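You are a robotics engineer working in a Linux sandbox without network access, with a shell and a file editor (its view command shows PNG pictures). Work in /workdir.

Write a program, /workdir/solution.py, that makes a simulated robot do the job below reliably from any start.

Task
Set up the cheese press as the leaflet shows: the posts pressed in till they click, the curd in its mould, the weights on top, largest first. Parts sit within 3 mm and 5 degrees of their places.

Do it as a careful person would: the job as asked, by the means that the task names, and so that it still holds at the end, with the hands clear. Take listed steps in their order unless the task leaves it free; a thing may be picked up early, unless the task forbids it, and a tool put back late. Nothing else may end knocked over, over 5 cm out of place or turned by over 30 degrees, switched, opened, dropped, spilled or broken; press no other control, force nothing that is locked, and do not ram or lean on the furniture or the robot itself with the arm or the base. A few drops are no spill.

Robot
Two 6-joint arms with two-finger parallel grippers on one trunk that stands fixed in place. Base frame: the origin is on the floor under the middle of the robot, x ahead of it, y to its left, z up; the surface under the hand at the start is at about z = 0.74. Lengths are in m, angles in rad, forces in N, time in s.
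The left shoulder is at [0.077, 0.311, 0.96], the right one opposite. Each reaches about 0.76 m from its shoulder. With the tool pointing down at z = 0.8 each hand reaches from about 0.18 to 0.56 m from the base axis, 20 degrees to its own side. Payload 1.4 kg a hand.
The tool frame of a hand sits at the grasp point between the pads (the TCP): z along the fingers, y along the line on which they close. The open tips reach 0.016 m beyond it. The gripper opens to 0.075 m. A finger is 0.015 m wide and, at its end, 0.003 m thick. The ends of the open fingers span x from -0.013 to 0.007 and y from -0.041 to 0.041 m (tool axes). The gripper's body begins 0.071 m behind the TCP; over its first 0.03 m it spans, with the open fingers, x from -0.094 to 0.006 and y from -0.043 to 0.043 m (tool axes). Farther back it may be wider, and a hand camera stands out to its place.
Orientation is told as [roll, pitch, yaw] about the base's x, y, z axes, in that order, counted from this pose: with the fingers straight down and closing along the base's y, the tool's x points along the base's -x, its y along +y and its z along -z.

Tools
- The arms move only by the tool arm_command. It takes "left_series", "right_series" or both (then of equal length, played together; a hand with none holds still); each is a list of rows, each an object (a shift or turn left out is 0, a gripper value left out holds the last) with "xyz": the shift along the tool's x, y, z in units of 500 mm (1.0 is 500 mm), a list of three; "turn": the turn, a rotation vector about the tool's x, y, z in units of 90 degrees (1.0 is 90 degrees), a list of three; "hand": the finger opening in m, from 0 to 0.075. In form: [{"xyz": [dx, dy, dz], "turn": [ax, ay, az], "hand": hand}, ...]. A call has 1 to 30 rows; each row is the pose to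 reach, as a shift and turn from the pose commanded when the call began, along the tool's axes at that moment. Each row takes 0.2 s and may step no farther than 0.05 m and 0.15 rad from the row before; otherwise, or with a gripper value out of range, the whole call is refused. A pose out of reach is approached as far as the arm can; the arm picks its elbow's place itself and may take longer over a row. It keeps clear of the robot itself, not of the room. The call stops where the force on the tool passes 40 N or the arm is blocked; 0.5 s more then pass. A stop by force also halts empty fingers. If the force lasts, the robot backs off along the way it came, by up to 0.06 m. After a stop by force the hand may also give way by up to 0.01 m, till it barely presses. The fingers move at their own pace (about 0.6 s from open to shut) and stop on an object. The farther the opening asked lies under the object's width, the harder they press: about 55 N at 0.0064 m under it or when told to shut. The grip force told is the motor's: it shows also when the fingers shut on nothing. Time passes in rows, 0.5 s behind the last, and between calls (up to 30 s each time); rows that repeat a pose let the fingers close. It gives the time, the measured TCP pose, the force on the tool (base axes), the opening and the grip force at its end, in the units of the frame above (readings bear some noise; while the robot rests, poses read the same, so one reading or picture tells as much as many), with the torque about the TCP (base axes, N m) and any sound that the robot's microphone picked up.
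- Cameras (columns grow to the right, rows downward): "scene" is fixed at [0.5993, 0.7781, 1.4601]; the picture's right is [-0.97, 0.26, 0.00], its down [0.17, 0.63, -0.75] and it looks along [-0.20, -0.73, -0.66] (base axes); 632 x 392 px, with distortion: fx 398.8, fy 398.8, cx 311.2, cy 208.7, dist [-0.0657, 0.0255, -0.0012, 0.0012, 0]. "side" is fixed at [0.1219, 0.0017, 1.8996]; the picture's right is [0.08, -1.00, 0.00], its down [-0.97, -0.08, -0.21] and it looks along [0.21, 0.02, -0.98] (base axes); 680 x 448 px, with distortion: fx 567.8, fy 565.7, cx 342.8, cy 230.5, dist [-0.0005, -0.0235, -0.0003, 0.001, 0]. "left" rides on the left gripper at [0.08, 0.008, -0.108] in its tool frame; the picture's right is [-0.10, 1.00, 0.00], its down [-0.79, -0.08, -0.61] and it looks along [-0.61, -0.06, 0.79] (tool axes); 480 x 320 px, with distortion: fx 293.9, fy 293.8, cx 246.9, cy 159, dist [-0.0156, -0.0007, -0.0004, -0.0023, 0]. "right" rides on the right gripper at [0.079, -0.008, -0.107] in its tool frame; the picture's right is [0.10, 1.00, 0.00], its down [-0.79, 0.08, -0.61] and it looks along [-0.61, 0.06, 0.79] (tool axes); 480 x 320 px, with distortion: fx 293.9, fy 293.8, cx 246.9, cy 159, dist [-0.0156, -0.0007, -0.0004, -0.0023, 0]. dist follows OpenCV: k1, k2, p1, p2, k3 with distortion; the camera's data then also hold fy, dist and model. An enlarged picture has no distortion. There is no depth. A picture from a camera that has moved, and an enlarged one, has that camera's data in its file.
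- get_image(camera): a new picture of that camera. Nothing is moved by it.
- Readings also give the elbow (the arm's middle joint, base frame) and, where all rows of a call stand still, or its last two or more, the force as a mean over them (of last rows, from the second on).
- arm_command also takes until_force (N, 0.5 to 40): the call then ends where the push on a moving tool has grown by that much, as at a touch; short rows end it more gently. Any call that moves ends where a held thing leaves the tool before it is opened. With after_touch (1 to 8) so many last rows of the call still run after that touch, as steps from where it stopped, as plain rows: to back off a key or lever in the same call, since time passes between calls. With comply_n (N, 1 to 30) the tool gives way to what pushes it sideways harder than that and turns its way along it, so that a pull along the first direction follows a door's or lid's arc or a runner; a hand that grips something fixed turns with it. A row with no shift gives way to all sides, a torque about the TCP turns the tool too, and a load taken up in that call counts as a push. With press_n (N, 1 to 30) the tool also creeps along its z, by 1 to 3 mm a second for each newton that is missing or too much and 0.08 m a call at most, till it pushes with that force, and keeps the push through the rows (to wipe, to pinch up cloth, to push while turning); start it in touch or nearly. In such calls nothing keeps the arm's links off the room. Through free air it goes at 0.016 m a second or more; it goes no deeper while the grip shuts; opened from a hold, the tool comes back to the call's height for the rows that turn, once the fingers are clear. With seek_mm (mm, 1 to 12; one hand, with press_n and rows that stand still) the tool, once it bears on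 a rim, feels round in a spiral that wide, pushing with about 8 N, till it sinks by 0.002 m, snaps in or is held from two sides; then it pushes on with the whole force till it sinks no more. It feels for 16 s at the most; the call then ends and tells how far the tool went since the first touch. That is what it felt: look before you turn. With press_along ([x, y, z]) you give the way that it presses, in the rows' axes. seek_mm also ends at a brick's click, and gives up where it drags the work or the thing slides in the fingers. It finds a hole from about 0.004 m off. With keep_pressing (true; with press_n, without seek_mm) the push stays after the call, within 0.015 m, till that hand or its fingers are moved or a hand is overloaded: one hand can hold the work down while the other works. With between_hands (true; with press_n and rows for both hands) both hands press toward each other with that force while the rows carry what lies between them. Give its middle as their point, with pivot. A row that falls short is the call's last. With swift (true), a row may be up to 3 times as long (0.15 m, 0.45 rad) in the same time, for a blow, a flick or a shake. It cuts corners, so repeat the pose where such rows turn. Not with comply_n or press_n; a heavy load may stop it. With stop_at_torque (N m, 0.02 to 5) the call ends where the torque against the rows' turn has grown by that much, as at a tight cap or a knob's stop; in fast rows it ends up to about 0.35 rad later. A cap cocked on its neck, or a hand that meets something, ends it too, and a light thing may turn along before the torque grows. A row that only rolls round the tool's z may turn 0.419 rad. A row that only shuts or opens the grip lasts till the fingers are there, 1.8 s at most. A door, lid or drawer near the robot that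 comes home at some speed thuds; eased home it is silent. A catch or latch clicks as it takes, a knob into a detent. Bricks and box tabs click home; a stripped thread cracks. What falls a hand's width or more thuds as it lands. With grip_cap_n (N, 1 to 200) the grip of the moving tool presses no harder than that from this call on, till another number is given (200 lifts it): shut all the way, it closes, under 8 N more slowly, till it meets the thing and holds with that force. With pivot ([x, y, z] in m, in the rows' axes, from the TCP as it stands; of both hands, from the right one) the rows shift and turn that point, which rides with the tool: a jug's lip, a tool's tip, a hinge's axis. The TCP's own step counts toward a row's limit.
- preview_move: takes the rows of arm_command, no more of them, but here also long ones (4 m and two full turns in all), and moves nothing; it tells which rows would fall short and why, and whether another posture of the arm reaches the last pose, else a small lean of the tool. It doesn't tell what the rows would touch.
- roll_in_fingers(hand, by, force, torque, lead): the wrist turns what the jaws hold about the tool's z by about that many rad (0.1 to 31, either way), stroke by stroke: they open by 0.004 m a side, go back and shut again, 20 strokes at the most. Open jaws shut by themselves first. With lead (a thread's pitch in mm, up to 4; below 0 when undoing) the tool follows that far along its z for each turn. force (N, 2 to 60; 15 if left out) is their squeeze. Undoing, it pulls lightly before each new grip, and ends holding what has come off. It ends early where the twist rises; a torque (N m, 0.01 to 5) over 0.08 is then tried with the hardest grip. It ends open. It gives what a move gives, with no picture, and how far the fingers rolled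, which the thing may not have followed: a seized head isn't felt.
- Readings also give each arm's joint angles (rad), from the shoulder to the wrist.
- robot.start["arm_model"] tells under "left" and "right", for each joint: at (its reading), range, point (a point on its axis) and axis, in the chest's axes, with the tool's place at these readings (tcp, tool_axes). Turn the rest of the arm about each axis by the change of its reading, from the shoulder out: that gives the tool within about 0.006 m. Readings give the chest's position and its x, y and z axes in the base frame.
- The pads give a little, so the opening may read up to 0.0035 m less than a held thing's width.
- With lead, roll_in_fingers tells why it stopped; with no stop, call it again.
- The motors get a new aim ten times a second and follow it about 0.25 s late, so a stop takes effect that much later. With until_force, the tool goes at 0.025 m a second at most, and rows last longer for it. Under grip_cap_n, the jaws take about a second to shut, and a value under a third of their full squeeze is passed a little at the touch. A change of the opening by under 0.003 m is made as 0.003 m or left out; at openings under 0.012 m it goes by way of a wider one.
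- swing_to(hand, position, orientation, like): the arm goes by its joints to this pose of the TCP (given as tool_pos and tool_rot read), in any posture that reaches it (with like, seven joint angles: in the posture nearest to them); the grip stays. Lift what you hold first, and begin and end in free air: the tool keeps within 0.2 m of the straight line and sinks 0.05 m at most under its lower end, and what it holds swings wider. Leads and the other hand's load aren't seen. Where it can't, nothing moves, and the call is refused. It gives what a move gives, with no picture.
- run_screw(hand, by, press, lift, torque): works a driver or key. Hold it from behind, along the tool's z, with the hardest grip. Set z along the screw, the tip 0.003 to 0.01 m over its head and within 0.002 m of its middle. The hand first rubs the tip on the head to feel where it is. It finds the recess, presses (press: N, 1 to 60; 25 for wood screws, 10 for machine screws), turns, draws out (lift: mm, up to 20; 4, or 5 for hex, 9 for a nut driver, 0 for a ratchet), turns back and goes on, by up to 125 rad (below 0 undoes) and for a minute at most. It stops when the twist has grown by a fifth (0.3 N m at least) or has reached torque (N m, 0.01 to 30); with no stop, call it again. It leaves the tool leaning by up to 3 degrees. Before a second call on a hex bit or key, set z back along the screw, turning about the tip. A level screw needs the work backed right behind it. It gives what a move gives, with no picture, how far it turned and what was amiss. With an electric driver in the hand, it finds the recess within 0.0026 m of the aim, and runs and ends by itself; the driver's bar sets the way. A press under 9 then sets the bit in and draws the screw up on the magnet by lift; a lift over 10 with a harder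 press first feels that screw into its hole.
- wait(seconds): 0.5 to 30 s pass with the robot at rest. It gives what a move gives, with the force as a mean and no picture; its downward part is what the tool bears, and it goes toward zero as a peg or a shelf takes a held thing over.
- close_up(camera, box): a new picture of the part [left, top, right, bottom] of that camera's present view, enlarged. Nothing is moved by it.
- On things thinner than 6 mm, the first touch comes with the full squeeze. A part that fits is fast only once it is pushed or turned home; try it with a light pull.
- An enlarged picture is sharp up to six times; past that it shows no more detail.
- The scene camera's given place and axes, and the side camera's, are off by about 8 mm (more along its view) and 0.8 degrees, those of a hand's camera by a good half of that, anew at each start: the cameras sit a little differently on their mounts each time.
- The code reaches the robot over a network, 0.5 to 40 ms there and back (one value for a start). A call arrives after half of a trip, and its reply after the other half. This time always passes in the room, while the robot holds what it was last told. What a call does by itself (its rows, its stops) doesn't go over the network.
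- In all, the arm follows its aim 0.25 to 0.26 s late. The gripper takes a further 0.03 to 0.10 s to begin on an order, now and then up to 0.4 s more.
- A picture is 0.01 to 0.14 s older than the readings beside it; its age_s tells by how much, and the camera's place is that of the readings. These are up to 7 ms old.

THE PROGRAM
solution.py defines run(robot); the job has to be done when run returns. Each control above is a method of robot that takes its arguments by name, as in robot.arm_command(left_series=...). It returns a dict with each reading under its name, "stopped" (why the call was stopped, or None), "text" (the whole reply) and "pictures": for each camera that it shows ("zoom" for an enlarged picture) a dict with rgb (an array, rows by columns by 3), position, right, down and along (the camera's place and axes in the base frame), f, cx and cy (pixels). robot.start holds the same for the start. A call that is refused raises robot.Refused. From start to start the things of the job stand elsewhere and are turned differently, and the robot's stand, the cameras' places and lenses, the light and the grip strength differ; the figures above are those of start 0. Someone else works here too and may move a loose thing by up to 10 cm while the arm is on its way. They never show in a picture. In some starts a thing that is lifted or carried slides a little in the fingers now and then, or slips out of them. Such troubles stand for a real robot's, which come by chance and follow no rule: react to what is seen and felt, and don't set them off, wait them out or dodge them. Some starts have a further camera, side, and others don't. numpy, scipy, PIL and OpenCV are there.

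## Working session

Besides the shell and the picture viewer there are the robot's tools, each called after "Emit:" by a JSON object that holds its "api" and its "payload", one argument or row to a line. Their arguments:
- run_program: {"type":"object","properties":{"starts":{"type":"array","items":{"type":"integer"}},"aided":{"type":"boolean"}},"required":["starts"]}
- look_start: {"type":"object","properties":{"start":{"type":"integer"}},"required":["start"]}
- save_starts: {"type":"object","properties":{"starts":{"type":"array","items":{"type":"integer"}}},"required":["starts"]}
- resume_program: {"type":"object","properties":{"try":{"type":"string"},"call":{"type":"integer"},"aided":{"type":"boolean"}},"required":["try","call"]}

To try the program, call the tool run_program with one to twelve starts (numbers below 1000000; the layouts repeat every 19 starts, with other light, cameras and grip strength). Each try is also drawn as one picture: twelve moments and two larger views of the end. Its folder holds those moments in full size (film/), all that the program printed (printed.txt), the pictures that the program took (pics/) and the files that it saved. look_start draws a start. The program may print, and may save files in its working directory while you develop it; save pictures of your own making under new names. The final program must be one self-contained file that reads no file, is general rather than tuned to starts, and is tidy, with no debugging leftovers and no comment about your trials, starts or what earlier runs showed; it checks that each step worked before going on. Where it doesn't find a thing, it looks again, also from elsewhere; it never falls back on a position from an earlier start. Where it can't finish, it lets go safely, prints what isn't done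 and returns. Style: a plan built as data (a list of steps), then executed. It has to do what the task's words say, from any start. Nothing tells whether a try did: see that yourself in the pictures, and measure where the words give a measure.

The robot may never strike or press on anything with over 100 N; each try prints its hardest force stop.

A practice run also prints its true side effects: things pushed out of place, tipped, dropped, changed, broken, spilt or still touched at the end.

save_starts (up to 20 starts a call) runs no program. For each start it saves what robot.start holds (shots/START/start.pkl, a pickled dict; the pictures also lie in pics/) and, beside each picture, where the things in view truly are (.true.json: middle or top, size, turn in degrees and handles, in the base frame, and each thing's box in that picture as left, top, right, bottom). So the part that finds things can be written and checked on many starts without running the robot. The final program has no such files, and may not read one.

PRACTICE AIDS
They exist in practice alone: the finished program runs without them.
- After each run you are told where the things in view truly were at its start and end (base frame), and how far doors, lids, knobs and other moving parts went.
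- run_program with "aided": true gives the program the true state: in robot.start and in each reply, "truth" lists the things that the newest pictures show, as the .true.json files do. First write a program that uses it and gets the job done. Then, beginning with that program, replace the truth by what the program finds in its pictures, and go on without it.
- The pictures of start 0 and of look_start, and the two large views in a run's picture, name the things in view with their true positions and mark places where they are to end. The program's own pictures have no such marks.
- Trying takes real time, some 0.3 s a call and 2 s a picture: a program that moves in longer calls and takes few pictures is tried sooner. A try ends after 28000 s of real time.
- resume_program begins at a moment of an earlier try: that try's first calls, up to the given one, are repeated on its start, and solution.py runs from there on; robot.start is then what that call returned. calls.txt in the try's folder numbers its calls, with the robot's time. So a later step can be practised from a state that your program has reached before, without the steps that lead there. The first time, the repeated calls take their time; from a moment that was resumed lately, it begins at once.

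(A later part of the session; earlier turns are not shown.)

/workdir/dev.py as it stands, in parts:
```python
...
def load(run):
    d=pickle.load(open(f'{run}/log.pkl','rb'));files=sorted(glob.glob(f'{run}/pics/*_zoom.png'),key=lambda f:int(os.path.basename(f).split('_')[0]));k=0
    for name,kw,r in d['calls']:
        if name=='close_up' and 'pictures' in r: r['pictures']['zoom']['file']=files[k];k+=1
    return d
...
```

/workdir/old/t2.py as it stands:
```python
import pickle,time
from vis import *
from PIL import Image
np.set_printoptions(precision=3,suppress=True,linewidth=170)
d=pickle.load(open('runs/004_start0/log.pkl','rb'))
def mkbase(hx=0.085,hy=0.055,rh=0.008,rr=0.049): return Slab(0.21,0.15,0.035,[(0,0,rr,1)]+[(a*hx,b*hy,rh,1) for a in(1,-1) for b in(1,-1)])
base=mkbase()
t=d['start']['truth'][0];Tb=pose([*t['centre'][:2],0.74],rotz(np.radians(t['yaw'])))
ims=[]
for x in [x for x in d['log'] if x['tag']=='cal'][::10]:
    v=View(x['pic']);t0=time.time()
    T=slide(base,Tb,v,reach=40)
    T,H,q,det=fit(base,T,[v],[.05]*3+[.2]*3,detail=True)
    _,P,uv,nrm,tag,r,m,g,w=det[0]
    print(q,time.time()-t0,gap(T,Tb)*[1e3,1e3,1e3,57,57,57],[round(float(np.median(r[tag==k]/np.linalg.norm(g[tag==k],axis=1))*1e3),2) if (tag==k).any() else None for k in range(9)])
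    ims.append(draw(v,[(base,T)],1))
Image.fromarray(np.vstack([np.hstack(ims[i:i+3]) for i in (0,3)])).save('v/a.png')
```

```bash
cd /workdir && cat src/i_plan.py; cat devlog.py; cat build.py ed.py
```

```text
# ---------------------------------------------------------------- room to move

FLOOR = Thing(box((-200, 1200), (-1000, 1000), (700, BOARD / MM)), np.eye(4))
FAR = 0.06
LEVERS = np.array([1, 1, 1, 0.12, 0.12, 0.12])  # from a shift and a turn to the way that the hand sweeps


def clearance(centres, radii, obstacles):
    """For each set of balls: how near it comes to the obstacles, up to FAR."""
    gaps = np.full(centres.shape[:-1], FAR)
    radii = np.broadcast_to(radii, gaps.shape)
    for thing in obstacles:
        close = norm(centres - thing.middle) - radii < thing.shape.size + FAR
        if close.any():
            distances = thing.shape.distance(apply(inv(thing.pose), centres[close]))
            gaps[close] = np.minimum(gaps[close], distances - radii[close])
    return gaps.min(-1)


def limbs(arm, tools):
    """Coarse balls round the upper arm, the forearm, the wrist and the hand: their centres and radii."""
    chain = forward(arm.axis, arm.joints_for(tools))[1]
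    shares = np.linspace(0, 1, 6)[:, None]
    links = [chain[..., [i], :] * (1 - shares) + chain[..., [i + 1], :] * shares for i in (0, 1)]
    hand = np.array([(-44, 0, -166, 45), (-44, 0, -100, 65), (-25, 0, -35, 55), (80, 0, -114, 30)]) * MM
    return np.concatenate(links + [apply(tools, hand[:, :3])], -2), np.r_[[0.055] * 6, [0.045] * 6, hand[:, 3]]


def elbow_room(arm, tools, other=None, other_tool=None):
    """For each pose: how near the hand comes to its own upper arm, and the whole arm to the other one."""
    centres, radii = limbs(arm, tools)
    parts = apply(tools, np.array([(86, 0, -114), (0, 0, 0), (-20, 0, -86)]) * MM)
    room = (norm(parts[..., None, :] - centres[..., None, :6, :]) - 0.075).min((-1, -2))
    if other:
        theirs, their_radii = limbs(other, other.tool if other_tool is None else other_tool)
        room = np.minimum(room, (norm(centres[..., None, :] - theirs) - radii[:, None] - their_radii).min((-1, -2)))
    return room


def hand_room(tools, opening, obstacles, touched=(), load=None):
    """For each pose: the room round the hand and the points that it carries. The fingertips may come close
    to the things that are touched."""
    balls = hand_balls(round(opening / MM))
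    centres, closer = apply(tools, balls[:, :3]), np.interp(balls[:, 2], (-0.075, -0.03), (0, 9 * MM))
    room = np.minimum(clearance(centres, balls[:, 3], obstacles), clearance(centres, balls[:, 3] - closer, touched))
    return room if load is None else np.minimum(room, clearance(apply(tools, load), 0, obstacles))


def above(arm, T, level):
    """A pose raised to a level, and drawn toward the shoulder as far as the arm needs."""
    inward = np.r_[arm.axis[:2] - T[:2, 3], 0] / norm(arm.axis[:2] - T[:2, 3])
    tools = pose(np.outer(np.arange(0, 0.15, 0.01), inward)) @ raised(T, max(level - T[2, 3], 0))
    return tools[(arm.leeway(tools) > 0.03).argmax()]


def path_to(arm, goal, obstacles, other, wanted=0.03):
    """The poses to go through so that the arm and what it holds come to a goal with room to spare, if any."""
    load = apply(arm.grip, arm.held.shape.skin) if arm.held else None
    obstacles = [thing for thing in obstacles if thing is not arm.held]

    def room(tools):
        free = np.minimum(hand_room(tools, arm.opening, obstacles, load=load), elbow_room(arm, tools, other) + 0.01)
        return np.where(arm.leeway(tools) > -0.01, free, -1)

    def shortfall(route):
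        stops = [start] + route
        tools = np.vstack([arm.between(a, b, np.linspace(0, 1, 3 + int(norm(gap(a, b) * LEVERS) / 0.02)))
                           for a, b in zip(stops, stops[1:])])
        needed = np.min([own + 0.15 * norm(tools[:, :3, 3] - T[:3, 3]) for T, own in zip((start, goal), ends)], axis=0)
        return (np.minimum(needed - 2 * MM, wanted) - room(tools)).max()

    def routes():
        yield [goal]
        levels = np.arange(min(start[2, 3], goal[2, 3]) + 0.03, 1.12, 0.03)
        for level in levels:
            yield [above(arm, T, level) for T in (start, goal) if T[2, 3] < level] + [goal]
        for level, share, radius in itertools.product(levels[::2], (0.5, 0.25, 0.75), (0.3, 0.22, 0.38)):
            bearing = arm.bearing(start[:3, 3]) * (1 - share) + arm.bearing(goal[:3, 3]) * share
            via = arm.station(radius, arm.outward * bearing / DEG, 0, 15, level)
            yield [above(arm, start, level), via, above(arm, goal, level), goal]

    start = arm.tool
    ends = room(np.array([start, goal]))
    best = np.inf, None
    for route in routes():
        best = min(best, (shortfall(route), route), key=by_score)
        if best[0] <= 0:
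            break
    return best[1] if best[0] < 0.6 * wanted else None


def vantages(arm, target, distance, heading, tilt, obstacles, other, other_tool=None):
    """Free poses from which a camera has a target in view, those nearest to the one asked for first."""
    farther, turned, tilted = (grid.ravel() for grid in np.meshgrid(
        np.arange(-0.06, 0.15, 0.02), np.arange(-90, 91, 15) * DEG, np.arange(-30, 36, 5) * DEG))
    tools = arm.viewpoint(target, distance + farther, heading + turned, tilt + tilted)
    tools = tools[np.argsort(np.hypot(farther / 0.03, np.hypot(turned / (25 * DEG), tilted / (10 * DEG))))]
    tools = tools[arm.leeway(tools) > 0.06][:400]
    if len(tools):
        tools = tools[(hand_room(tools, OPEN, obstacles) > 0.035) & (elbow_room(arm, tools) > 0.025)
                      & (elbow_room(arm, tools, other, other_tool) > 0.025)]
    return tools


# ---------------------------------------------------------------- grasps

@dataclass
class Hold:
    """How a part is taken, in millimetres: the point at a depth along the tool's z lies at one of the heights
    on the part and at one of the offsets from its axis."""
    width: float
    opening: float
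    force: float
    depth: float
    heights: tuple
    offsets: tuple = (0,)

    @property
    def release(self):
        return min(self.width + 12, 75)

    def tools(self, tilts):
        """The tool's poses in the part's frame."""
        choices = list(itertools.product(tilts, self.heights, self.offsets))
        axes = pointing(0.0, np.array([tilt for tilt, _, _ in choices]))
        anchors = np.array([(0, offset, height) for _, height, offset in choices])
        return pose((anchors - self.depth * axes[..., 2]) * MM, axes)


HOLDS = {DISH: Hold(2.5, 17, 30, 10, (17,), (-46.2, 46.2)), MOULD: Hold(59, 75, 14, 2, (44,)),
         CURD: Hold(50, 68, 1.5, 9, (29,)), FOLLOWER: Hold(16, 32, 25, 9, (20,)), PUSHER: Hold(40, 58, 25, 7, (24,)),
         POST: Hold(14, 32, 200, 0, (80, 95, 110)), PLATE: Hold(14, 36, 200, 0, (60, 75)),
         LARGE: Hold(58, 75, 200, 6, (18,)), MIDDLE: Hold(50, 70, 200, 6, (18,)), SMALL: Hold(42, 62, 200, 6, (18,))}
SPINS = pose(axes=about(Z, np.arange(48) * np.pi / 24))


def rate(arm, frame, tools, rises, opening, obstacles, touched):
    """How good it is, up to 1, to hold a part at a frame by each of the tool's poses under each spin,
    and to move up from there by each of the rises."""
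    poses = np.array([raised(frame, rise) @ SPINS @ tools[:, None] for rise in rises])
    obstacles = [thing for thing in obstacles if thing not in touched]
    scores = np.minimum(arm.leeway(poses).min(0) / 0.2, 1)
    for level in poses:
        kept = scores > 0
        if kept.any():
            room = np.minimum(hand_room(level[kept], opening, obstacles, touched), elbow_room(arm, level[kept]))
            scores[kept] = np.minimum(scores[kept], room / 0.012)
    return scores - 0.04 * np.abs(arm.joints_for(poses[0])[..., 4:]).sum(-1)


@dataclass
class Site:
    """Where a part is to be let go, from how high it comes down there, and what it is set on or in."""
    pose: np.ndarray
    rise: float
    hosts: list
    aligned: bool = False  # it fits only as the pose is turned, or half a turn from that

    def rate(self, arm, part, tools, obstacles):
        """The scores of the tool's poses under each spin."""
        others = [thing for thing in obstacles if thing is not part]
        touched = [thing for thing in self.hosts if thing is not part] + [Thing(part.shape, self.pose)]
        return rate(arm, self.pose, tools, (0, self.rise), HOLDS[part.shape].release * MM, others, touched)


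@dataclass
class Grasp:
    score: float
    arm: Arm
    tool: np.ndarray  # in the part's frame


def plan_grasp(arm, part, site, obstacles):
    """The best way for an arm to take a part and to set it on a site."""
    hold = HOLDS[part.shape]
    tools = hold.tools(np.arange(-50, 71, 5) * DEG)
    taking = rate(arm, part.pose, tools, (0, 0.025, 0.055), hold.opening * MM, obstacles, {FLOOR, part, *site.hosts})
    setting = site.rate(arm, part, tools, obstacles)
    if site.aligned:
        setting = np.maximum(setting, np.roll(setting, len(SPINS) // 2, axis=1))
    else:
        setting = setting.max(1, keepdims=True)
    awkward = 0.15 * np.abs(np.arcsin(tools[:, 0, 2]) - 12 * DEG) + 3 * np.maximum(tools[:, 2, 3] - 0.08, 0)
    scores = np.minimum(taking, setting) + 0.1 * (taking + setting - 2) - awkward[:, None]
    choice, spin = np.unravel_index(scores.argmax(), scores.shape)
    return Grasp(scores.max(), arm, SPINS[spin] @ tools[choice])


def plan_spin(arm, site, obstacles):
    """The best spin, on a site, of the part that an arm holds."""
    tool = inv(arm.grip)
    scores = site.rate(arm, arm.held, tool[None], obstacles)[0]
    choices = (0, len(SPINS) // 2) if site.aligned else range(len(SPINS))
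    return SPINS[max(choices, key=scores.__getitem__)]


import pickle as _pickle, time as _time, traceback as _tb
_L = open('notes.txt', 'w')
def _say(*a): print(*a, file=_L, flush=True)
np.set_printoptions(precision=1, suppress=True, linewidth=200)
class Logged:
    def __init__(s, robot):
        s._r = robot; s.start = robot.start; s.Refused = robot.Refused; s.calls = []
    def __getattr__(s, name):
        f = getattr(s._r, name)
        def call(**kw):
            try: r = f(**kw)
            except s.Refused as e:
                s.calls.append((name, kw, {'refused': str(e)})); raise
            d = dict(r)
            if d.get('pictures'): d['pictures'] = {k: {a: b for a, b in p.items() if a != 'rgb'} for k, p in d['pictures'].items()}
            s.calls.append((name, kw, d))
            odd = {k: v for k, v in d.items() if name != 'close_up' and v and not k.startswith(('left_', 'right_', 'chest', 'text', 'pictures', 'truth')) and k != 't' and 'joints allow' not in k and 'so far' not in k}
            if odd: _say('   #%d' % len(s.calls), {k: str(v)[:110] for k, v in odd.items() if not k.startswith('stopped in')})
            return r
        return call
_K = np.array([1e3] * 3 + [57.3] * 3)
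def _note(self, kind, *a):
    n = '#%d' % len(self.arms[0].robot.calls)
    if kind == 'spot': _say(n, 'spot q %.2f c %.2f' % (a[0], a[3]), (a[2].middle - a[1].middle) * 1e3, 'lean %.1f z %.1f' % (lean(a[2].pose) / DEG, a[2].place[2] * 1e3))
    elif kind == 'closed': _say(n, 'closed %.1f mm %.1f N' % (a[0].opening * 1e3, a[0].reply[a[0].side + '_finger_force']))
    elif kind == 'grasp': _say(n, 'grasp', a[0].arm.side, 'score %.2f tilt %.0f h %.0f' % (a[0].score, np.degrees(np.arcsin(a[0].tool[2, 0])) * -1, a[0].tool[2, 3] * 1e3))
    elif kind == 'grip':
        g = gap(a[2], a[0].grip) * _K
        if norm(g) > 4 or a[1] < 0.7: _say(n, 'grip q %.2f' % a[1], g, 'open %.1f' % (a[0].opening * 1e3))
    elif kind == 'measure':
        arm, step, m, things, views, hand = a; part = things[0]
        _say(n, 'meas' if arm.held else 'insp', ' '.join('%d/%d' % tuple(m.count(t, [v])) for t in things for v in views), 'hand', (gap(hand.pose, arm.tool) * _K)[:3],
             'off', (part.place - self.seat(step)[:3, 3]) * 1e3, 'lean %.1f' % (lean(part.pose) / DEG))
    elif kind == 'settled': _say(n, 'settled', a[0][:3] * 1e3)
    elif kind == 'down': _say(n, kind, (apply(a[0].tool, a[0].grip[:3, 3]) - self.seat(a[1])[:3, 3]) * 1e3, 'F', np.array(a[0].reply[a[0].side + '_force']))
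    elif kind == 'pressing':
        r = a[0].reply; q = backward(a[0].axis, a[0].reading); W = np.r_[r[a[0].side + '_force'], r[a[0].side + '_wrist_torque']]
        _say(n, kind, a[0].miss(a[1]) * _K, 'W', W, 'lag', ((backward(a[0].axis, a[0].aim) - q) * 1e3).round(), 'tau', -jacobian(a[0].axis, q).T @ W)
    elif kind == 'step': _say(n, '=====', type(a[0]).__name__, a[0].part)
    elif kind == 'learnt':
        _say(' '.join('%s %s/%.0f' % (k, (t.middle * 1e3).round().astype(int), lean(t.pose) / DEG) for k, t in self.things.items()))
    else: _say(n, kind, *[x for x in a if isinstance(x, (str, float, int, np.ndarray))])
Workplace.note = _note
_run = run
def run(robot):
    r = Logged(robot); t = _time.time(); c = _time.process_time()
    try: _run(r)
    except Exception: print('CRASH', _tb.format_exc()[-200:]); _say(_tb.format_exc())
    finally:
        print('calls', len(r.calls), 'real', round(_time.time() - t), 'cpu', round(_time.process_time() - c))
        _pickle.dump({'start': r.start, 'calls': r.calls}, open('log.pkl', 'wb'))
import glob,sys
parts=sorted(glob.glob('/workdir/src/[a-y]_*.py'))
text=''.join(open(p).read() for p in parts)
open('/workdir/core.py','w').write(text.rstrip()+'\n')
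for extra in sys.argv[1:]: text+='\n\n'+open(extra).read()
open('/workdir/solution.py','w').write(text.rstrip()+'\n')
def sub(p,*pairs):
    s=open(p).read()
    for a,b in zip(pairs[::2],pairs[1::2]):
        assert s.count(a)==1,(p,a,s.count(a));s=s.replace(a,b)
    open(p,'w').write(s)
```

```bash
cd /workdir && sed -n 1,300p src/j_job.py
```

```text
# ---------------------------------------------------------------- the plan

@dataclass(frozen=True)
class Put:
    """Bring a part to its seat. Heights and places are in millimetres."""
    part: str
    guide: str        # the part that centres it
    seat: tuple       # where its foot ends, in the base's frame
    mouth: float      # how high over the seat its foot is when it meets the guide
    drop: float = 0   # how high over the seat it is let go
    slack: float = 3  # how far off its seat it may seem to be, once it is let go

    def __str__(self):
        return f'put {self.part} in its place'


@dataclass(frozen=True)
class Press:
    """Push a part down, ever harder, till it clicks."""
    part: str
    forces: tuple = (14, 20, 26, 32, 37)

    def __str__(self):
        return f'press {self.part} in till it clicks'


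def leaflet_steps(holes):
    steps = [Put('the dish', 'the base', (0, 0, 29), mouth=6),
             Put('the mould', 'the dish', (0, 0, 33), mouth=7),
             Put('the curd', 'the mould', (0, 0, 36.5), mouth=53, drop=34, slack=8),
             Put('the follower', 'the mould', (0, 0, 73.5), mouth=16, slack=4),
             Put('the pusher', 'the follower', (0, 0, 82.5), mouth=18, slack=4)]
    for post, hole in zip(POSTS, holes):
        steps += [Put(post, 'the base', (*hole, 16.5), mouth=19), Press(post)]
    return steps + [Put('the plate', 'the base', (0, 0, 114.5), mouth=40),
                    Put('the large weight', 'the plate', (0, 0, 128.5), mouth=86),
                    Put('the middle weight', 'the plate', (0, 0, 154.8), mouth=60),
                    Put('the small weight', 'the plate', (0, 0, 181.1), mouth=34)]


POSTS = ['post 1', 'post 2', 'post 3', 'post 4']
ROUND_PARTS = [{DISH: 'the dish'}, {MOULD: 'the mould'}, {CURD: 'the curd'}, {FOLLOWER: 'the follower'},
               {PUSHER: 'the pusher'},
               {LARGE: 'the large weight', MIDDLE: 'the middle weight', SMALL: 'the small weight'}]

# Stations from which the table is surveyed: radius, bearing, roll, tilt.
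SURVEY = [(0.2, 65, -75, -5), (0.24, 40, -40, -5), (0.33, 35, 0, 3), (0.33, 20, 0, 20), (0.33, -10, 0, 20),
          (0.33, -40, 0, 20), (0.33, -35, 0, 3), (0.33, 0, 0, 3), (0.24, -5, 0, -3), (0.25, -50, -30, -5),
          (0.22, -35, 85, -5), (0.2, 10, 80, -5)]
REST = (0.22, 35, 0, 0)

# Views of the base for the calibration: distance, roll, tilt.
CALIBRATION = [(0.30, -70, 15), (0.38, -40, 35), (0.29, -10, 0), (0.36, 20, 25), (0.29, 75, 5), (0.36, 55, 35),
               (0.42, 0, 40), (0.25, 0, 20)]

PARTS_LAYER = Thing(box((170, 1000), (-800, 800), (700, 790)), np.eye(4))
POSTS_LAYER = Thing(box((170, 1000), (-800, 800), (700, 890)), np.eye(4))
IN_FINGERS = spread((2, 0.7, 2), (1.5, 2, 1.5))
SWINGS = np.array([0, -5, 5, -10, 10, -17, 17, -25, 25]) * DEG
TRIES = 7


# ---------------------------------------------------------------- knowing the table

class Workplace:
    """The two arms and what they know of the table."""

    def __init__(self, robot):
        self.arms = [Arm(robot, 'left'), Arm(robot, 'right')]
        self.things = {}
        self.fixtures = [FLOOR, PLATFORM]
        self.seated = []    # the parts on the base
        self.middles = {}   # for each arm, the middle of the parts on its side

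    @property
    def base(self):
        return self.things['the base']

    @property
    def obstacles(self):
        return self.fixtures + list(self.things.values())

    @property
    def scenery(self):
        return [PLATFORM] + list(self.things.values())

    def other(self, arm):
        return self.arms[arm is self.arms[0]]

    def nearer(self, place):
        return min(self.arms, key=lambda arm: norm(place - arm.axis))

    def note(self, *args):
        pass

    @contextmanager
    def keeping_high(self):
        """Stay above anything that may stand on the table."""
        self.fixtures.append(POSTS_LAYER)
        try:
            yield
        finally:
            self.fixtures.remove(POSTS_LAYER)

    def go(self, arm, *goals):
        """Go to the first of the goals that there is a free way to."""
        for goal in goals:
            route = path_to(arm, goal, self.obstacles + [PARTS_LAYER], self.other(arm))
            if route:
                return arm.move(*route)
        raise NoWay(f'the {arm.side} arm finds no free way')

    def rest(self, arm):
        if norm(arm.miss(arm.station(*REST)) * LEVERS) > 0.02:
            self.go(arm, arm.station(*REST))

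    def regard(self, arm, target, distance, heading, tilt):
        """Bring a camera to where it sees a target, about as asked; tell whether it could."""
        tools = vantages(arm, target, distance, heading, tilt, self.obstacles + [PARTS_LAYER], self.other(arm))
        with suppress(NoWay):
            self.go(arm, *tools[:20:5])
            return True
        return False

    def survey(self, arm, shift):
        views = []
        self.rest(self.other(arm))
        for radius, bearing, roll, tilt in SURVEY:
            tool = arm.station(radius, bearing + shift, roll, tilt)
            if arm.leeway(tool) > 0.02 and hand_room(tool[None], OPEN, self.obstacles)[0] > 0.025:
                with suppress(NoWay):
                    self.go(arm, tool)
                    views.append(arm.look())
        self.rest(arm)
        return views

    def learn(self):
        """Survey the table, calibrate the arms on the base, and find the parts."""
        for arm in self.arms:
            arm.move(arm.station(*REST))
        seen, sightings, base = [], [], None

        def sight(arm, view):
            nonlocal base
            seen.append((arm, arm.locate(view)))
            if base is None or len(outline(Thing(BASE, base), view, [PLATFORM])[0]) > 60:
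                sighting = sight_base(arm, view, base)
                if sighting:
                    sightings.append(sighting)
                    base = calibrate(self.arms, sightings)

        for shift in (0, 12, -8):
            for arm in self.arms:
                for view in self.survey(arm, shift):
                    sight(arm, view)
            if base is not None:
                break
        else:
            raise NotFound('the base is not to be found')
        surveyed = list(seen)
        with self.keeping_high():
            for arm in self.arms:
                for distance, roll, tilt in CALIBRATION:
                    target = apply(base, Z * BASE.height)
                    if self.regard(arm, target, distance, arm.bearing(target) + arm.outward * roll * DEG, tilt * DEG):
                        sight(arm, arm.look())
                self.rest(arm)
                sightings += filter(None, [sight_fingers(arm, [view for whose, view in seen if whose is arm])])
        self.things['the base'] = Thing(BASE, calibrate(self.arms, sightings))
        self.take_stock([arm.locate(view) for arm, view in surveyed])
        for name in ('the rack', 'the plate'):
            if name not in self.things:
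                self.search(name)
        self.fixtures.append(leaflet_behind(max(self.base.place[0], self.things['the rack'].place[0])))
        self.middles = {arm: np.mean([thing.place for thing in self.things.values()
                                      if self.nearer(thing.place) is arm and thing is not self.base], axis=0)
                        for arm in self.arms}

    def take_stock(self, views):
        """Look in the views for the parts whose places are not known."""
        def enter(name, thing):
            if thing:
                self.things[name] = thing

        if 'the rack' not in self.things:
            for name, thing in zip(['the rack'] + POSTS, find_rack(views, self.scenery) or ()):
                enter(name, thing)
        if 'the plate' not in self.things:
            enter('the plate', find_plate(views, self.scenery))
        for names in ROUND_PARTS:
            shapes = [shape for shape, name in names.items() if name not in self.things]
            for shape, thing in find_round(shapes, views, self.scenery).items():
                enter(names[shape], thing)
        for name in POSTS:
            if name not in self.things and 'the rack' in self.things:
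                holes = [self.things['the rack'].pose @ pose(np.r_[hole, 0] * MM) for hole in RACK_HOLES]
                enter(name, find_post(holes, views, self.scenery))

    def search(self, name):
        """Find a part that is not where it was: first near there, then all over the table."""
        lost = self.things.pop(name, None)
        with self.keeping_high():
            if lost:
                near, views = np.r_[lost.place[:2], BOARD], []
                for arm in (self.nearer(near), self.other(self.nearer(near))):
                    self.rest(self.other(arm))
                    for roll in (-50, 0, 50):
                        if self.regard(arm, near, 0.36, arm.bearing(near) + roll * DEG, 5 * DEG):
                            views.append(arm.look())
                    self.take_stock(views)
                    self.note('searched', name, views)
                    if name in self.things:
                        return
            for shift in (12, -8):
                self.take_stock([view for arm in self.arms for view in self.survey(arm, shift)])
                if name in self.things:
                    return
        raise NotFound(f'{name} is not to be found')

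    def spot(self, part, views, reach):
        """Measure a part anew near where it was; tell whether it is there."""
        others = [thing for thing in self.scenery if thing is not part]
        starts = [pose(slide(part, views[0], others, 2 * reach)) @ part.pose, part.pose]
        shift, angle = 5, 7
        if part.shape in COLOURS:
            starts += leanings(starts[0], part.shape, 15 * DEG)
        elif part.shape is POST and lean(part.pose) < 30 * DEG:
            starts, shift, angle = [pose([*T[:2, 3], part.place[2]]) for T in starts], (5, 5, 0.5), 0.05
        quality, found = fit_from(starts, part.shape, views, others, shift, angle, reach)
        self.note('spot', quality, part, found, colour_match(found, views, others) if part.shape in COLOURS else 1)
        if quality < 0.6:
            return False
        if part.shape is not PLATE:
            found.pose = pose(found.place, swing(part.pose[:3, 2], found.pose[:3, 2]) @ part.pose[:3, :3])
        part.pose = found.pose
        return True


# ---------------------------------------------------------------- the work

class Worker(Workplace):
    """Carries out the steps."""

    def __init__(self, robot):
        super().__init__(robot)
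        self.tries = 0       # how often the present step has gone wrong
        self.origin = None   # where the part in hand was taken from

    @property
    def holder(self):
        return next((arm for arm in self.arms if arm.held), None)

    @property
    def clicked(self):
        return any(word in arm.sounds for arm in self.arms for word in ('snap', 'click'))

    def do(self, step):
        """Carry out a step, and try again where it goes wrong."""
        action = {Put: self.put, Press: self.press}[type(step)]
        for self.tries in range(TRIES):
            try:
                if self.tries:
                    self.back_off()
                return action(step)
            except NotFound:
                raise
            except Trouble as trouble:
                print(f'{step.part}: {trouble}')
                self.note('trouble', str(trouble))
        raise Trouble(f'{TRIES} tries have failed')

    def back_off(self):
        """Raise the hands that are low, with what they hold."""
        for arm in self.arms:
            if not arm.held and arm.opening < OPEN - 0.005:
                arm.set_fingers(arm.opening + 0.012)
            if arm.tool[2, 3] < 0.97:
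                arm.move(above(arm, arm.tool, arm.tool[2, 3] + 0.06), pace=0.5)

    def finish(self):
        """Put back what is held, and take the hands away."""
        with suppress(Trouble):
            self.back_off()
            if self.holder:
                self.set_down(self.holder, self.origin)
        for arm in self.arms:
            with suppress(Trouble):
                self.rest(arm)

    def seat(self, step):
        return self.base.pose @ pose(np.array(step.seat) * MM)

    def site(self, step):
        return Site(raised(self.seat(step), step.drop * MM), (step.mouth - step.drop + 20) * MM,
                    [self.base] + self.seated, step.part == 'the plate')

    def put(self, step):
        if not self.holder:
            if self.is_there(step):
                return
```

```bash
cd /workdir && sed -n 301,560p src/j_job.py
```

```text
            self.take(step.part, self.site(step))
        arm = self.holder
        self.bring(arm, step)
        self.let_go(arm)
        if not self.inspect(arm, step):
            raise Trouble('it does not sit as it should')

    def is_there(self, step):
        """Where a part was let go or lost over its seat, look again whether it sits there."""
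        part, seat = self.things.get(step.part), self.seat(step)
        if not part or norm(part.place[:2] - seat[:2, 3]) > 0.015:
            return False
        part.pose, arm = pose(seat[:3, 3], seat[:3, :3]), self.nearer(part.place)
        self.rest(self.other(arm))
        if not self.regard(arm, part.middle, 0.26, arm.bearing(part.place), 20 * DEG):
            return False
        self.post_watcher(arm, part, part.pose, arm.tool)
        return self.inspect(arm, step)

    # ------------------------------------------------------------ taking a part

    def take(self, name, site):
        """Pick a part up so that it can go to a site; where it lies badly for that, move it to an open place first."""
        grasp, view = self.look_over(name, site)
        part = self.things[name]
        if grasp.score < 0.15:
            place = self.open_place(grasp.arm, part)
            self.note('staged', place.pose[:3, 3] * 1e3)
            self.grasp(plan_grasp(grasp.arm, part, place, self.obstacles), part, view)
            self.lift(grasp.arm)
            self.set_down(grasp.arm, place.pose @ plan_spin(grasp.arm, place, self.obstacles))
            grasp, view = self.look_over(name, site)
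            part = self.things[name]
        self.grasp(grasp, part, view)
        self.lift(grasp.arm)

    def open_place(self, arm, part):
        """A site on the table, amid where the parts were laid out, with room round it."""
        steps = np.arange(-0.12, 0.13, 0.02)
        places = np.array([(*(self.middles[arm][:2] + step), BOARD + MM) for step in itertools.product(steps, steps)])
        room = clearance(places[:, None] + 0.02 * Z, part.shape.size, [t for t in self.scenery if t is not part])
        cost = norm(places - self.middles[arm]) + 6 * np.maximum(0.03 - room, 0)
        cost += 2 * np.maximum(0.28 - norm(places[:, :2] - arm.axis[:2]), 0)
        return Site(pose(places[cost.argmin()]), 0.05, [FLOOR])

    def look_over(self, name, site):
        """Look at a part from above with the arm that suits it best; give that arm's grasp and its view."""
        for _ in range(3):
            part = self.things.get(name)
            if part:
                grasp = plan_grasp(self.nearer(part.place), part, site, self.obstacles)
                if grasp.score < 0.15:
                    farther = plan_grasp(self.other(grasp.arm), part, site, self.obstacles)
                    grasp = farther if farther.score > 0.3 else grasp
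                arm, tool = grasp.arm, part.pose @ grasp.tool
                self.rest(self.other(arm))
                arm.drift = np.eye(4)
                if self.regard(arm, part.middle, 0.24 + part.shape.size, np.arctan2(-tool[0, 1], tool[1, 1]), 10 * DEG):
                    view = arm.look(apply(part.pose, part.shape.skin * 1.5))
                    if self.spot(part, [view], 6 * MM):
                        return plan_grasp(arm, part, site, self.obstacles), view
            self.search(name)
        raise Trouble('it is not seen well enough')

    def grasp(self, grasp, part, *views):
        """Come down on a part, looking at it on the way, and shut the fingers on it."""
        arm, hold = grasp.arm, HOLDS[part.shape]
        self.note('grasp', grasp)
        if grasp.score < 0:
            raise Trouble('there is no way to take it')
        arm.set_fingers(hold.opening * MM)
        self.go(arm, raised(part.pose @ grasp.tool, 0.055))
        for heights in ((0.025, 0), (0,)):
            if not self.spot(part, [arm.look(apply(part.pose, part.shape.skin * 1.2)), *views], 3 * MM):
                raise Trouble('it is not where it was')
            for height in heights:
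                goal = raised(part.pose @ grasp.tool, height)
                if norm(arm.miss(goal)[:3]) > 1.5 * MM:
                    arm.settle(goal, 1.5 * MM, 1.5 * MM + 0.1 * height, tries=4)
        arm.set_fingers(0, grip_cap_n=hold.force)
        self.note('closed', arm)
        if not max(hold.width - 5, 1) < arm.opening / MM < hold.width + 3:
            arm.set_fingers(hold.opening * MM)
            raise Trouble('the fingers did not shut on it')
        arm.held, arm.grip, self.origin = part, inv(arm.tool) @ part.pose, part.pose
        arm.grip[1, 3] = inv(grasp.tool)[1, 3]

    def lift(self, arm):
        """Lift a part, and see how it lies in the fingers."""
        part = arm.held
        for each in self.arms:
            each.sounds = ''
        arm.settle(raised(arm.tool, 0.055), 4 * MM, 5 * MM, tries=3)
        self.check_grip(arm, [arm.look(apply(part.pose, part.shape.skin * 1.2))], arm.hand)

    def check_grip(self, arm, views, hand):
        """Follow a part that has slid or swung in the fingers."""
        part = arm.held
        quality = refit(part, views, self.scenery + [hand] * (len(views) > 1), hand.pose, IN_FINGERS, SWINGS)
        self.note('grip', arm, quality, inv(hand.pose) @ part.pose)
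        if quality < 0.35 or arm.opening / MM < max(HOLDS[part.shape].width - 7, 0.5):
            arm.lose()
        arm.grip = inv(hand.pose) @ part.pose

    def set_down(self, arm, place):
        """Set the part in hand down at a pose on the table."""
        tool = place @ inv(arm.grip)
        self.rest(self.other(arm))
        self.go(arm, raised(tool, 0.05))
        for height in (0.025, 0):
            arm.settle(raised(tool, height), 1.2 * MM, 1.5 * MM, tries=4)
        self.let_go(arm)

    def let_go(self, arm):
        """Open the fingers, and rise from the part."""
        part, arm.held = arm.held, None
        arm.set_fingers(HOLDS[part.shape].release * MM)
        arm.lead = np.zeros(6)
        arm.move(above(arm, arm.tool, arm.tool[2, 3] + 0.045), pace=0.5)

    # ------------------------------------------------------------ seating it

    def post_watcher(self, arm, part, mouth, tool):
        """Bring the idle hand to where it sees a part at its guide's mouth past the working hand."""
        watcher, target = self.other(arm), mouth[:3, 3]
        blocks = [(thing, 2 * MM) for thing in self.scenery + [Thing(arm.hand.shape, tool)] if thing is not part]
        points = apply(raised(mouth, 5 * MM), part.shape.skin)
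        heading = watcher.bearing(target) + (0, 40, -40)[self.tries % 3] * DEG
        tools = vantages(watcher, target, 0.32, heading, 30 * DEG, self.obstacles, arm, tool)[:120]
        own = target - apply(tool, arm.mount[:3, 3])

        def worth(rank):
            eye = apply(tools[rank], watcher.mount[:3, 3])
            across = norm(np.cross(own, target - eye)) / norm(own) / norm(target - eye)
            return unhidden(points, eye, blocks, np.ones(len(points), bool)).mean() + across - 0.002 * rank

        self.go(watcher, *tools[sorted(range(len(tools)), key=worth, reverse=True)[:60:6]])

    def measure(self, arm, step, reach):
        """Look with both hands; correct what is known of the hands, the part and its guide. Give the part's quality."""
        watcher, part, guide = self.other(arm), self.things[step.part], self.things[step.guide]
        points = np.vstack([apply(thing.pose, thing.shape.skin) for thing in (part, self.base)])
        hand, views = arm.hand, [arm.look(points), watcher.look(points)]
        before, others = [view.pose for view in views], self.scenery + [hand]
        things = list(dict.fromkeys([self.base, guide]))

        def freedoms():
            moving = [views[0], hand] + [part] * bool(arm.held)
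            return ([Freedom(moving, hand.pose, spread(2, 0.4)), Freedom([views[1]], views[1].pose, spread(2, 0.3))]
                    + [loose(thing, 0.7, 0.3) for thing in things[1:]])

        fit(things, views, freedoms(), others, reach)
        if arm.held:
            self.check_grip(arm, views, hand)
        else:
            refit(part, views, others, pose(part.middle), spread(2, 3), [0])
        own = Freedom([part], hand.pose, IN_FINGERS) if arm.held else loose(part, 2, 3)
        match = fit([part] + things, views, freedoms() + [own], others, 2 * MM)
        self.note('measure', arm, step, match, [part] + things, views, hand)
        for each, view, told in zip((arm, watcher), views, before):
            each.drift = view.pose @ inv(told) @ each.drift
        if arm.held:
            arm.grip = inv(hand.pose) @ part.pose
        return match.quality(part)

    def line_up(self, arm, step, place):
        """Bring the part in hand to a pose, by the readings and by sight."""
        for _ in range(4):
            self.note('settled', arm.settle(place() @ inv(arm.grip), 0.7 * MM, 1.5 * MM, tries=6))
            self.measure(arm, step, 2 * MM)
            if norm(arm.held.place[:2] - place()[:2, 3]) < 1.1 * MM and lean(arm.held.pose) < 1.5 * DEG:
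                break

    def bring(self, arm, step):
        """Carry the part over its seat, line it up with its guide, lower it, and centre it on the base."""
        part, guide = arm.held, self.things[step.guide]
        spin = plan_spin(arm, self.site(step), self.obstacles)

        def place(height):
            aside = (guide.place - self.base.place) * [1, 1, 0] * (height > step.drop + 3)
            return pose(aside + Z * height * MM) @ self.seat(step) @ spin

        self.rest(self.other(arm))
        self.go(arm, place(step.mouth + 22) @ inv(arm.grip))
        self.post_watcher(arm, part, place(step.mouth), place(step.mouth) @ inv(arm.grip))
        self.measure(arm, step, 5 * MM)
        self.line_up(arm, step, lambda: place(step.mouth + 4))
        for height in np.linspace(step.drop + 2.5, step.mouth - 4, 1 + int((step.mouth - step.drop) / 14))[::-1]:
            self.lower(arm, place(height) @ inv(arm.grip))
        if part.shape in (DISH, MOULD, CURD, FOLLOWER, PUSHER):
            self.line_up(arm, step, lambda: place(step.drop + 2.5))
        arm.settle(place(step.drop) @ inv(arm.grip), 2 * MM, 1.2 * MM, tries=3)
        self.note('down', arm, step)
        self.measure(arm, step, 2 * MM)
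        offset = (part.place - place(step.drop)[:3, 3]) / MM
        if offset[2] > step.slack + 0.5 or norm(offset[:2]) > 4:
            arm.lead = np.zeros(6)
            raise Trouble('it does not go into its place')

    def lower(self, arm, goal):
        """Go down to a goal; where the part catches on an edge, circle till it drops in."""
        miss = arm.settle(goal, 1.5 * MM, 4 * MM, tries=2)
        for radius in (2.5 * MM, 4.5 * MM):
            if miss[2] < -4 * MM:
                arm.move(*(pose(aside) @ goal for aside in circle(radius, 0, 8)[0]), goal)
                miss = arm.miss(goal)
                self.note('wiggled', miss * 1e3)
        if miss[2] < -7 * MM:
            arm.lead = np.zeros(6)
            raise Trouble('it is caught on the way down')

    def inspect(self, arm, step):
        """Tell whether a part sits in its place."""
        part, seat = self.things[step.part], self.seat(step)
        part.pose = raised(part.pose, seat[2, 3] - part.place[2])
        quality = self.measure(arm, step, 2.5 * MM)
        offset = (part.place - seat[:3, 3]) / MM
        sits = quality > 0.45 and max(norm(offset[:2]), abs(offset[2])) < step.slack and lean(part.pose) < 5 * DEG * step.slack / 3
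        if sits:
            part.pose = pose([*part.place[:2], seat[2, 3]], swing(part.pose[:3, 2], Z) @ part.pose[:3, :3])
            if step.drop:
                part.pose = pose([*self.things[step.guide].place[:2], seat[2, 3]])
            self.seated.append(part)
        return sits

    # ------------------------------------------------------------ pressing it home

    def press(self, step):
        """Take hold of a part anew with the nearer arm, and push till it clicks."""
        part = self.things[step.part]
        arm, site = self.nearer(part.place), Site(part.pose, 0.01, [self.base] + self.seated, aligned=True)
        if not self.clicked:
            self.rest(self.other(arm))
            self.grasp(plan_grasp(arm, part, site, self.obstacles), part)
            for force in step.forces:
                with suppress(Stopped):
                    arm.push(force)
                self.note('pushed', force, (part.place - site.pose[:3, 3]) * 1e3)
                if self.clicked or part.place[2] < site.pose[2, 3] - 0.02:
                    break
            self.let_go(arm)
            part.pose = site.pose
        if not self.clicked:
            raise Trouble('it did not click')


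def run(robot):
    worker, steps = Worker(robot), leaflet_steps(HOLES)
    try:
        worker.learn()
        worker.note('learnt')
        left_shoulder = apply(inv(worker.base.pose), worker.arms[0].axis)[:2] / MM
        steps = leaflet_steps(sorted(HOLES, key=lambda hole: -norm(hole - left_shoulder)))
        while steps:
            worker.note('step', steps[0])
            worker.do(steps[0])
            steps.pop(0)
    except (Trouble, robot.Refused) as trouble:
        print(f'Stopped: {trouble}. Not done:', '; '.join(map(str, steps)))
    worker.finish()
```

```bash
cd /workdir && cat > t6.py <<'E'
import pickle,sys,numpy as np
np.set_printoptions(precision=3,suppress=True,linewidth=200)
for r in sys.argv[1:]:
    L=pickle.load(open(r+'/log.pkl','rb'))
    for i,(n,kw,d) in enumerate(L['calls']):
        ks=[k for k in d if 'out of reach' in k]
        if ks:
            side='left' if 'left_series' in kw else 'right'
            print(r,i+1,side,len(kw[side+'_series']),ks,[d[k] for k in ks])
            print('  ',[l for l in d['text'].split('\n') if 'reach' in l])
            print('   q',d[side+'_joint angles'],'pos',d[side+'_tool_pos'],d[side+'_tool_rot'], 'other',d[('right' if side=='left' else 'left')+'_tool_pos'])
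E
python t6.py runs/017_start{77,85,90,93,79,92}
```

```text
runs/017_start77 79 right 15 ['right hand out of reach, approached as far as the arm can'] ["row 12 (row 12: the arm would meet the robot's body; short by 0.007 m and 0.0 rad)"]
   ["right hand out of reach, approached as far as the arm can: row 12 (row 12: the arm would meet the robot's body; short by 0.007 m and 0.0 rad)"]
   q [1.677, 0.279, 0.0, 1.515, 1.234, 2.18, 1.649] pos [0.0789, 0.0795, 0.9845] [0.192, -0.592, -0.068] other [0.2509, 0.4171, 0.9798]
runs/017_start85 79 right 14 ['right hand out of reach, approached as far as the arm can'] ["row 10 (row 10: the arm would meet the robot's body; short by 0.009 m and 0.052 rad)"]
   ["right hand out of reach, approached as far as the arm can: row 10 (row 10: the arm would meet the robot's body; short by 0.009 m and 0.052 rad)"]
   q [1.574, 0.361, 0.0, 1.536, 1.244, 2.129, 1.48] pos [0.1096, 0.0607, 0.9471] [-0.056, -0.557, 0.11] other [0.2426, 0.4225, 0.9807]
runs/017_start85 80 right 7 ['right hand out of reach, approached as far as the arm can'] ["row 4 (row 4: the arm would meet the robot's body; short by 0.011 m and 0.0 rad)"]
   ["right hand out of reach, approached as far as the arm can: row 4 (row 4: the arm would meet the robot's body; short by 0.011 m and 0.0 rad)"]
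   q [1.571, 0.354, 0.0, 1.452, 1.34, 2.129, 1.478] pos [0.1113, 0.0587, 0.9706] [-0.061, -0.555, 0.11] other [0.2426, 0.4226, 0.9807]
runs/017_start90 63 left 17 ['left hand out of reach, approached as far as the arm can'] ["row 12 (row 12: the arm would meet the robot's body; short by 0.011 m and 0.07 rad)"]
   ["left hand out of reach, approached as far as the arm can: row 12 (row 12: the arm would meet the robot's body; short by 0.011 m and 0.07 rad)"]
   q [1.504, 0.272, 0.0, 1.552, 1.347, 2.103, 1.546] pos [0.1287, -0.0313, 0.9714] [0.049, -0.531, 0.021] other [0.2407, -0.4248, 0.9802]
runs/017_start93 263 right 14 ['right hand out of reach, approached as far as the arm can'] ['row 8 (row 8: the arm would meet the other arm; short by 0.02 m and 0.087 rad)']
   ['right hand out of reach, approached as far as the arm can: row 8 (row 8: the arm would meet the other arm; short by 0.02 m and 0.087 rad)']
   q [0.195, -0.339, 0.0, 2.077, 1.215, 1.719, 0.284] pos [0.2464, -0.2756, 0.9835] [-0.089, -0.222, -0.093] other [0.3688, -0.0925, 0.8951]
runs/017_start93 267 right 20 ['right hand out of reach, approached as far as the arm can'] ['row 10 (row 10: the arm would meet the other arm; short by 0.015 m and 0.07 rad)']
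   ['right hand out of reach, approached as far as the arm can: row 10 (row 10: the arm would meet the other arm; short by 0.015 m and 0.07 rad)']
   q [0.23, -0.304, 0.0, 2.056, 1.223, 1.799, 0.379] pos [0.2518, -0.2776, 0.9835] [-0.152, -0.237, -0.149] other [0.3679, -0.0918, 0.8955]
runs/017_start79 590 left 6 ['left hand out of reach, approached as far as the arm can'] ['row 6 (row 6: joint 6 at its end (1 is at the shoulder); short by 0.01 m and 0.035 rad)']
   ['left hand out of reach, approached as far as the arm can: row 6 (row 6: joint 6 at its end (1 is at the shoulder); short by 0.01 m and 0.035 rad)']
   q [0.935, 0.796, 0.0, 1.435, 0.557, 1.052, 2.039] pos [0.2792, -0.1929, 0.8625] [-0.124, 0.608, 0.97] other [0.2441, -0.4341, 0.975]
runs/017_start79 592 left 6 ['left hand out of reach, approached as far as the arm can'] ['row 5 (row 5: joint 6 at its end (1 is at the shoulder); short by 0.01 m and 0.017 rad)']
   ['left hand out of reach, approached as far as the arm can: row 5 (row 5: joint 6 at its end (1 is at the shoulder); short by 0.01 m and 0.017 rad)']
   q [0.89, 0.777, 0.0, 1.471, 0.583, 1.098, 2.032] pos [0.2974, -0.17, 0.8537] [-0.096, 0.553, 1.038] other [0.2441, -0.4342, 0.975]
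```

```bash
cd /workdir && cut -c1-190 runs/017_start79/notes.txt | awk '/Put post 3/{p=1} p' | head -90
```

```text
#459 ===== Put post 3
#462 spot q 0.82 c 1.00 [-0.8  1.4 -0.3] lean 0.0 z 750.4
#462 grasp left score 0.99 tilt 15 h 80
#465 spot q 0.88 c 1.00 [ 3.3 -0.5 -0. ] lean 0.0 z 750.4
#469 spot q 0.82 c 1.00 [-0.3  1.7  0.5] lean 0.0 z 750.9
#470 closed 12.8 mm 49.8 N
#478 meas 52/55 38/44 65/65 117/120 hand [-0.2 -0.1 -0.2] off [ 1.3 -0.9 47.7] lean 0.6
#482 settled [ 0.1  0.  -0.2]
#484 meas 49/55 32/45 62/64 104/106 hand [ 0.1 -0.6  0.1] off [ 0.3 -0.6 22.6] lean 0.7
#489 down [0.4 0.3 0.6] F [ 0.1 -0.3 -0.7]
#491 grip q 0.68 [ -6.7  -0.3 -23.4   0.6  -0.6  -0.1] open 12.8
#491 meas 35/44 22/34 69/75 106/112 hand [-0.1 -0.5  0. ] off [-0.6  0.7 25.2] lean 1.0
#491 trouble it does not go into its place
#499 grip q 0.85 [ 5.   0.6 20.8 -0.1 -0.7  0.1] open 12.8
#499 meas 45/51 32/36 47/48 90/91 hand [-1.9 -0.3 -2.1] off [ 1.1 -2.3 18. ] lean 0.1
#505 settled [-1.3 -1.2 -0.7]
#507 meas 49/56 37/45 52/54 112/114 hand [-0.8  0.8 -1. ] off [-0.9  1.5 21.9] lean 1.0
#513 settled [-1.3  1.6  2.3]
#515 meas 51/56 41/44 42/43 107/109 hand [ 1.   0.4 -0.1] off [ 2.6 -0.8 20.9] lean 0.3
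#521 settled [ 1.8 -6.6  3.4]
#523 meas 50/56 33/44 51/56 124/126 hand [-0.3  0.5 -0. ] off [-2.   6.1 19.9] lean 0.4
#529 settled [-7.2 12.1  0.4]
#531 meas 50/56 44/47 48/50 110/110 hand [ 0.3 -0.9 -0.2] off [  7.3 -11.4  22.1] lean 1.8
#536 wiggled [  5.  -13.  -14.3 -40.6 -16.6 -49. ]
#537 wiggled [  1.   -5.5 -14.  -17.6  -6.1 -48.9]
#537 trouble it is caught on the way down
#542 trouble the right arm finds no free way
#548 grip q 0.43 [-33.7   0.2   2.6  -0.1 -25.1   0. ] open 12.8
#548 meas 30/67 11/44 29/77 42/103 hand [-0.8  2.  -3.1] off [ 13.  -26.8  37.5] lean 23.7
#554 settled [  8.6 -18.4  34.1]
#556 grip q 0.65 [ -1.3  -2.1 -29.2   1.4  -9.6   0.3] open 12.8
#556 meas 65/85 15/33 36/64 36/108 hand [-1.2  4.6  1.7] off [-11.1  19.9  20.4] lean 16.3
#562 settled [ 18.3 -41.1  38. ]
#564 grip q 0.61 [  9.    0.8 -23.3   0.1   0.6  -0.1] open 13.0
#564 meas 79/105 0/15 30/48 35/94 hand [ 1.1  0.9 -1.5] off [-19.7  46.6   8.3] lean 10.1
#570 settled [ 21.1 -49.3  26.6]
#572 grip q 0.70 [  6.9  -0.3 -21.    0.4 -16.9  -0.2] open 13.0
#572 meas 124/160 0/11 22/44 34/81 hand [ 2.3  1.7 -2.3] off [-21.5  53.4  15.9] lean 26.0
   #575 {'stopped': 'stopped in row 4 (left hand): the force on the tool passed its limit at 48 N (the readings are from after the '}
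#575 trouble the left arm was stopped
#583 grip q 0.70 [ 16.4   3.4 -17.3  -0.9   9.4   0.3] open 13.0
#583 meas 162/199 11/48 5/14 63/97 hand [ 0.1 -0.  -1.6] off [ -4.7 -31.6 109.8] lean 18.4
   #586 {'stopped': 'stopped in row 6 (left hand): the arm was blocked (hand on something outside); the commanded pose is now the m'}
#586 trouble the left arm was stopped
   #590 {'left hand out of reach, approached as far as the arm can': 'row 6 (row 6: joint 6 at its end (1 is at the shoulder); short by 0.01 m and 0.035 rad)'}
#590 trouble a pose was out of the left arm's reach
   #592 {'left hand out of reach, approached as far as the arm can': 'row 5 (row 5: joint 6 at its end (1 is at the shoulder); short by 0.01 m and 0.017 rad)'}
#592 trouble a pose was out of the left arm's reach
   #596 {'stopped': 'stopped in row 5 (left hand): the force on the tool passed its limit at 40 N (the readings are from after the '}
```

```bash
cd /workdir && cat v1.py replay.py t2.py; ls runs/017_start79 runs/017_start79/film | head -40
```

```text
from replay import *
from dev import sheet
import sys
run=sys.argv[1];calls=eval(sys.argv[2]);sc=float(sys.argv[3]) if len(sys.argv)>3 else 1
m,F,r=record(run,run+'/sol.py',max(calls)+1,min(calls))
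ims=[];lab=[]
for c in calls:
    fs=[f for f in F if f['call']==c]
    f=fs[-1] if fs[-1]['who']=='measure' else max(fs,key=lambda f:f['q'][0])
    for i in range(len(f['views'])): ims.append(paint(m,f,i,sc));lab.append(f"{c} {f['who']} {f['q'][0]:.2f}")
sheet(ims,2,labels=lab)
"""Replay a logged run through a solution file. usage: replay(run, sol, hook); fits are recorded in FITS with the call number."""
import pickle,glob,os,sys,copy,numpy as np,types,cv2
from PIL import Image
class Done(BaseException): pass
class Replayer:
    class Refused(Exception): pass
    def __init__(s,run,until=10**9):
        d=pickle.load(open(f'{run}/log.pkl','rb'));s.start=d['start'];s.log=d['calls'];s.calls=[];s.until=until
        files=sorted(glob.glob(f'{run}/pics/*_zoom.png'),key=lambda f:int(os.path.basename(f).split('_')[0]));k=0
        for name,kw,r in s.log:
            if name=='close_up' and 'pictures' in r: r['pictures']['zoom']['file']=files[k];k+=1
    def __getattr__(s,name):
        def call(**kw):
            i=len(s.calls)
            if i>=min(len(s.log),s.until): raise Done
            n,k,r=s.log[i]
            if n!=name: print('DIVERGED at',i+1,n,name);raise Done
            s.calls.append(0)
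            if 'refused' in r: raise s.Refused(r['refused'])
            if n=='close_up':
                p=dict(r['pictures']['zoom']);p['rgb']=np.array(Image.open(p['file']).convert('RGB'));return dict(r,pictures={'zoom':p})
            return r
        return call
def module(path):
    src=open(path).read()
    if 'import pickle as _pickle' in src: src=src[:src.index('import pickle as _pickle')]
    m=types.ModuleType('sol');sys.modules['sol']=m;exec(compile(src,path,'exec'),m.__dict__);return m
def record(run,sol,until=10**9,since=0):
    m=module(sol);r=Replayer(run,until);F=[];fit=m.fit
    def snap(xs): return [copy.copy(x) for x in xs]
    def spy(things,views,freedoms,others=(),reach=0.005):
        if len(r.calls)<since: return fit(things,views,freedoms,others,reach)
        before=snap(things),snap(views);match=fit(things,views,freedoms,others,reach)
        F.append(dict(call=len(r.calls),who=sys._getframe(1).f_code.co_name,before=before,things=snap(things),views=snap(views),others=snap([o for o in others if o not in things]),q=[match.quality(t) for t in things]));return match
    m.fit=spy
    try: m.run(r)
    except Done: pass
    except Exception as e: print('ended:',repr(e))
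    return m,F,r
def paint(m,f,i,scale=1,crop=None):
    v=f['views'][i];im=cv2.resize(v.rgb,None,fx=scale,fy=scale,interpolation=cv2.INTER_CUBIC)
    for t in f['things']:
        for p in m.outline(t,v,f['others']+f['things'])[1]: cv2.circle(im,tuple(np.round(((p+0.5)*scale-0.5)*16).astype(int).tolist()),12,(255,0,255),-1,cv2.LINE_AA,4)
    if crop is not None:
        c=((v.project(crop[0])+.5)*scale).astype(int);h=crop[1];im=np.pad(im,((h,h),(h,h),(0,0)))[c[1]:c[1]+2*h,c[0]:c[0]+2*h]
    return im
from dev import *
import sys
def show(run,rng):
    d=pickle.load(open(run+'/log.pkl','rb'));a=Arm(Stub(d['start']),'left');aim=a.reading
    for i,(n,kw,r) in enumerate(d['calls'],1):
        if n!='arm_command': continue
        old=aim;before=a.reading;a.take(r)
        if 'left_series' in kw:
            row=kw['left_series'][-1];aim=aim@pose(np.array(row.get('xyz',[0,0,0]))*.5,turn(np.array(row.get('turn',[0.,0,0]))*np.pi/2))
            if i in rng: print(i,len(kw['left_series']),'lag',(gap(aim,a.reading)*[1e3,1e3,1e3,57,57,57]).round(0),'step',(gap(aim,old)[:3]*1e3).round(0),'q',backward(a.axis,a.reading).round(2),r['left_force'],(r['stopped'] or '')[:60],r.get('heard',''))
            if r['stopped']: aim=a.reading
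show('runs/011_start63',[311,312,313,332,333,334,351,352,353]);print();show('runs/011_start62',[344,345,346,347,348,516,517,518,519,548])
d=pickle.load(open('runs/011_start63/log.pkl','rb'));print(d['calls'][312][2]['text'][:900])
runs/017_start79:
calls.txt
film
film.png
log.pkl
notes.txt
pics
printed.txt
sol.py
solution.py

runs/017_start79/film:
00_0s.png
01_25s.png
02_63s.png
03_87s.png
04_157s.png
05_204s.png
06_284s.png
07_361s.png
08_500s.png
09_620s.png
10_809s.png
11_862s.png
```

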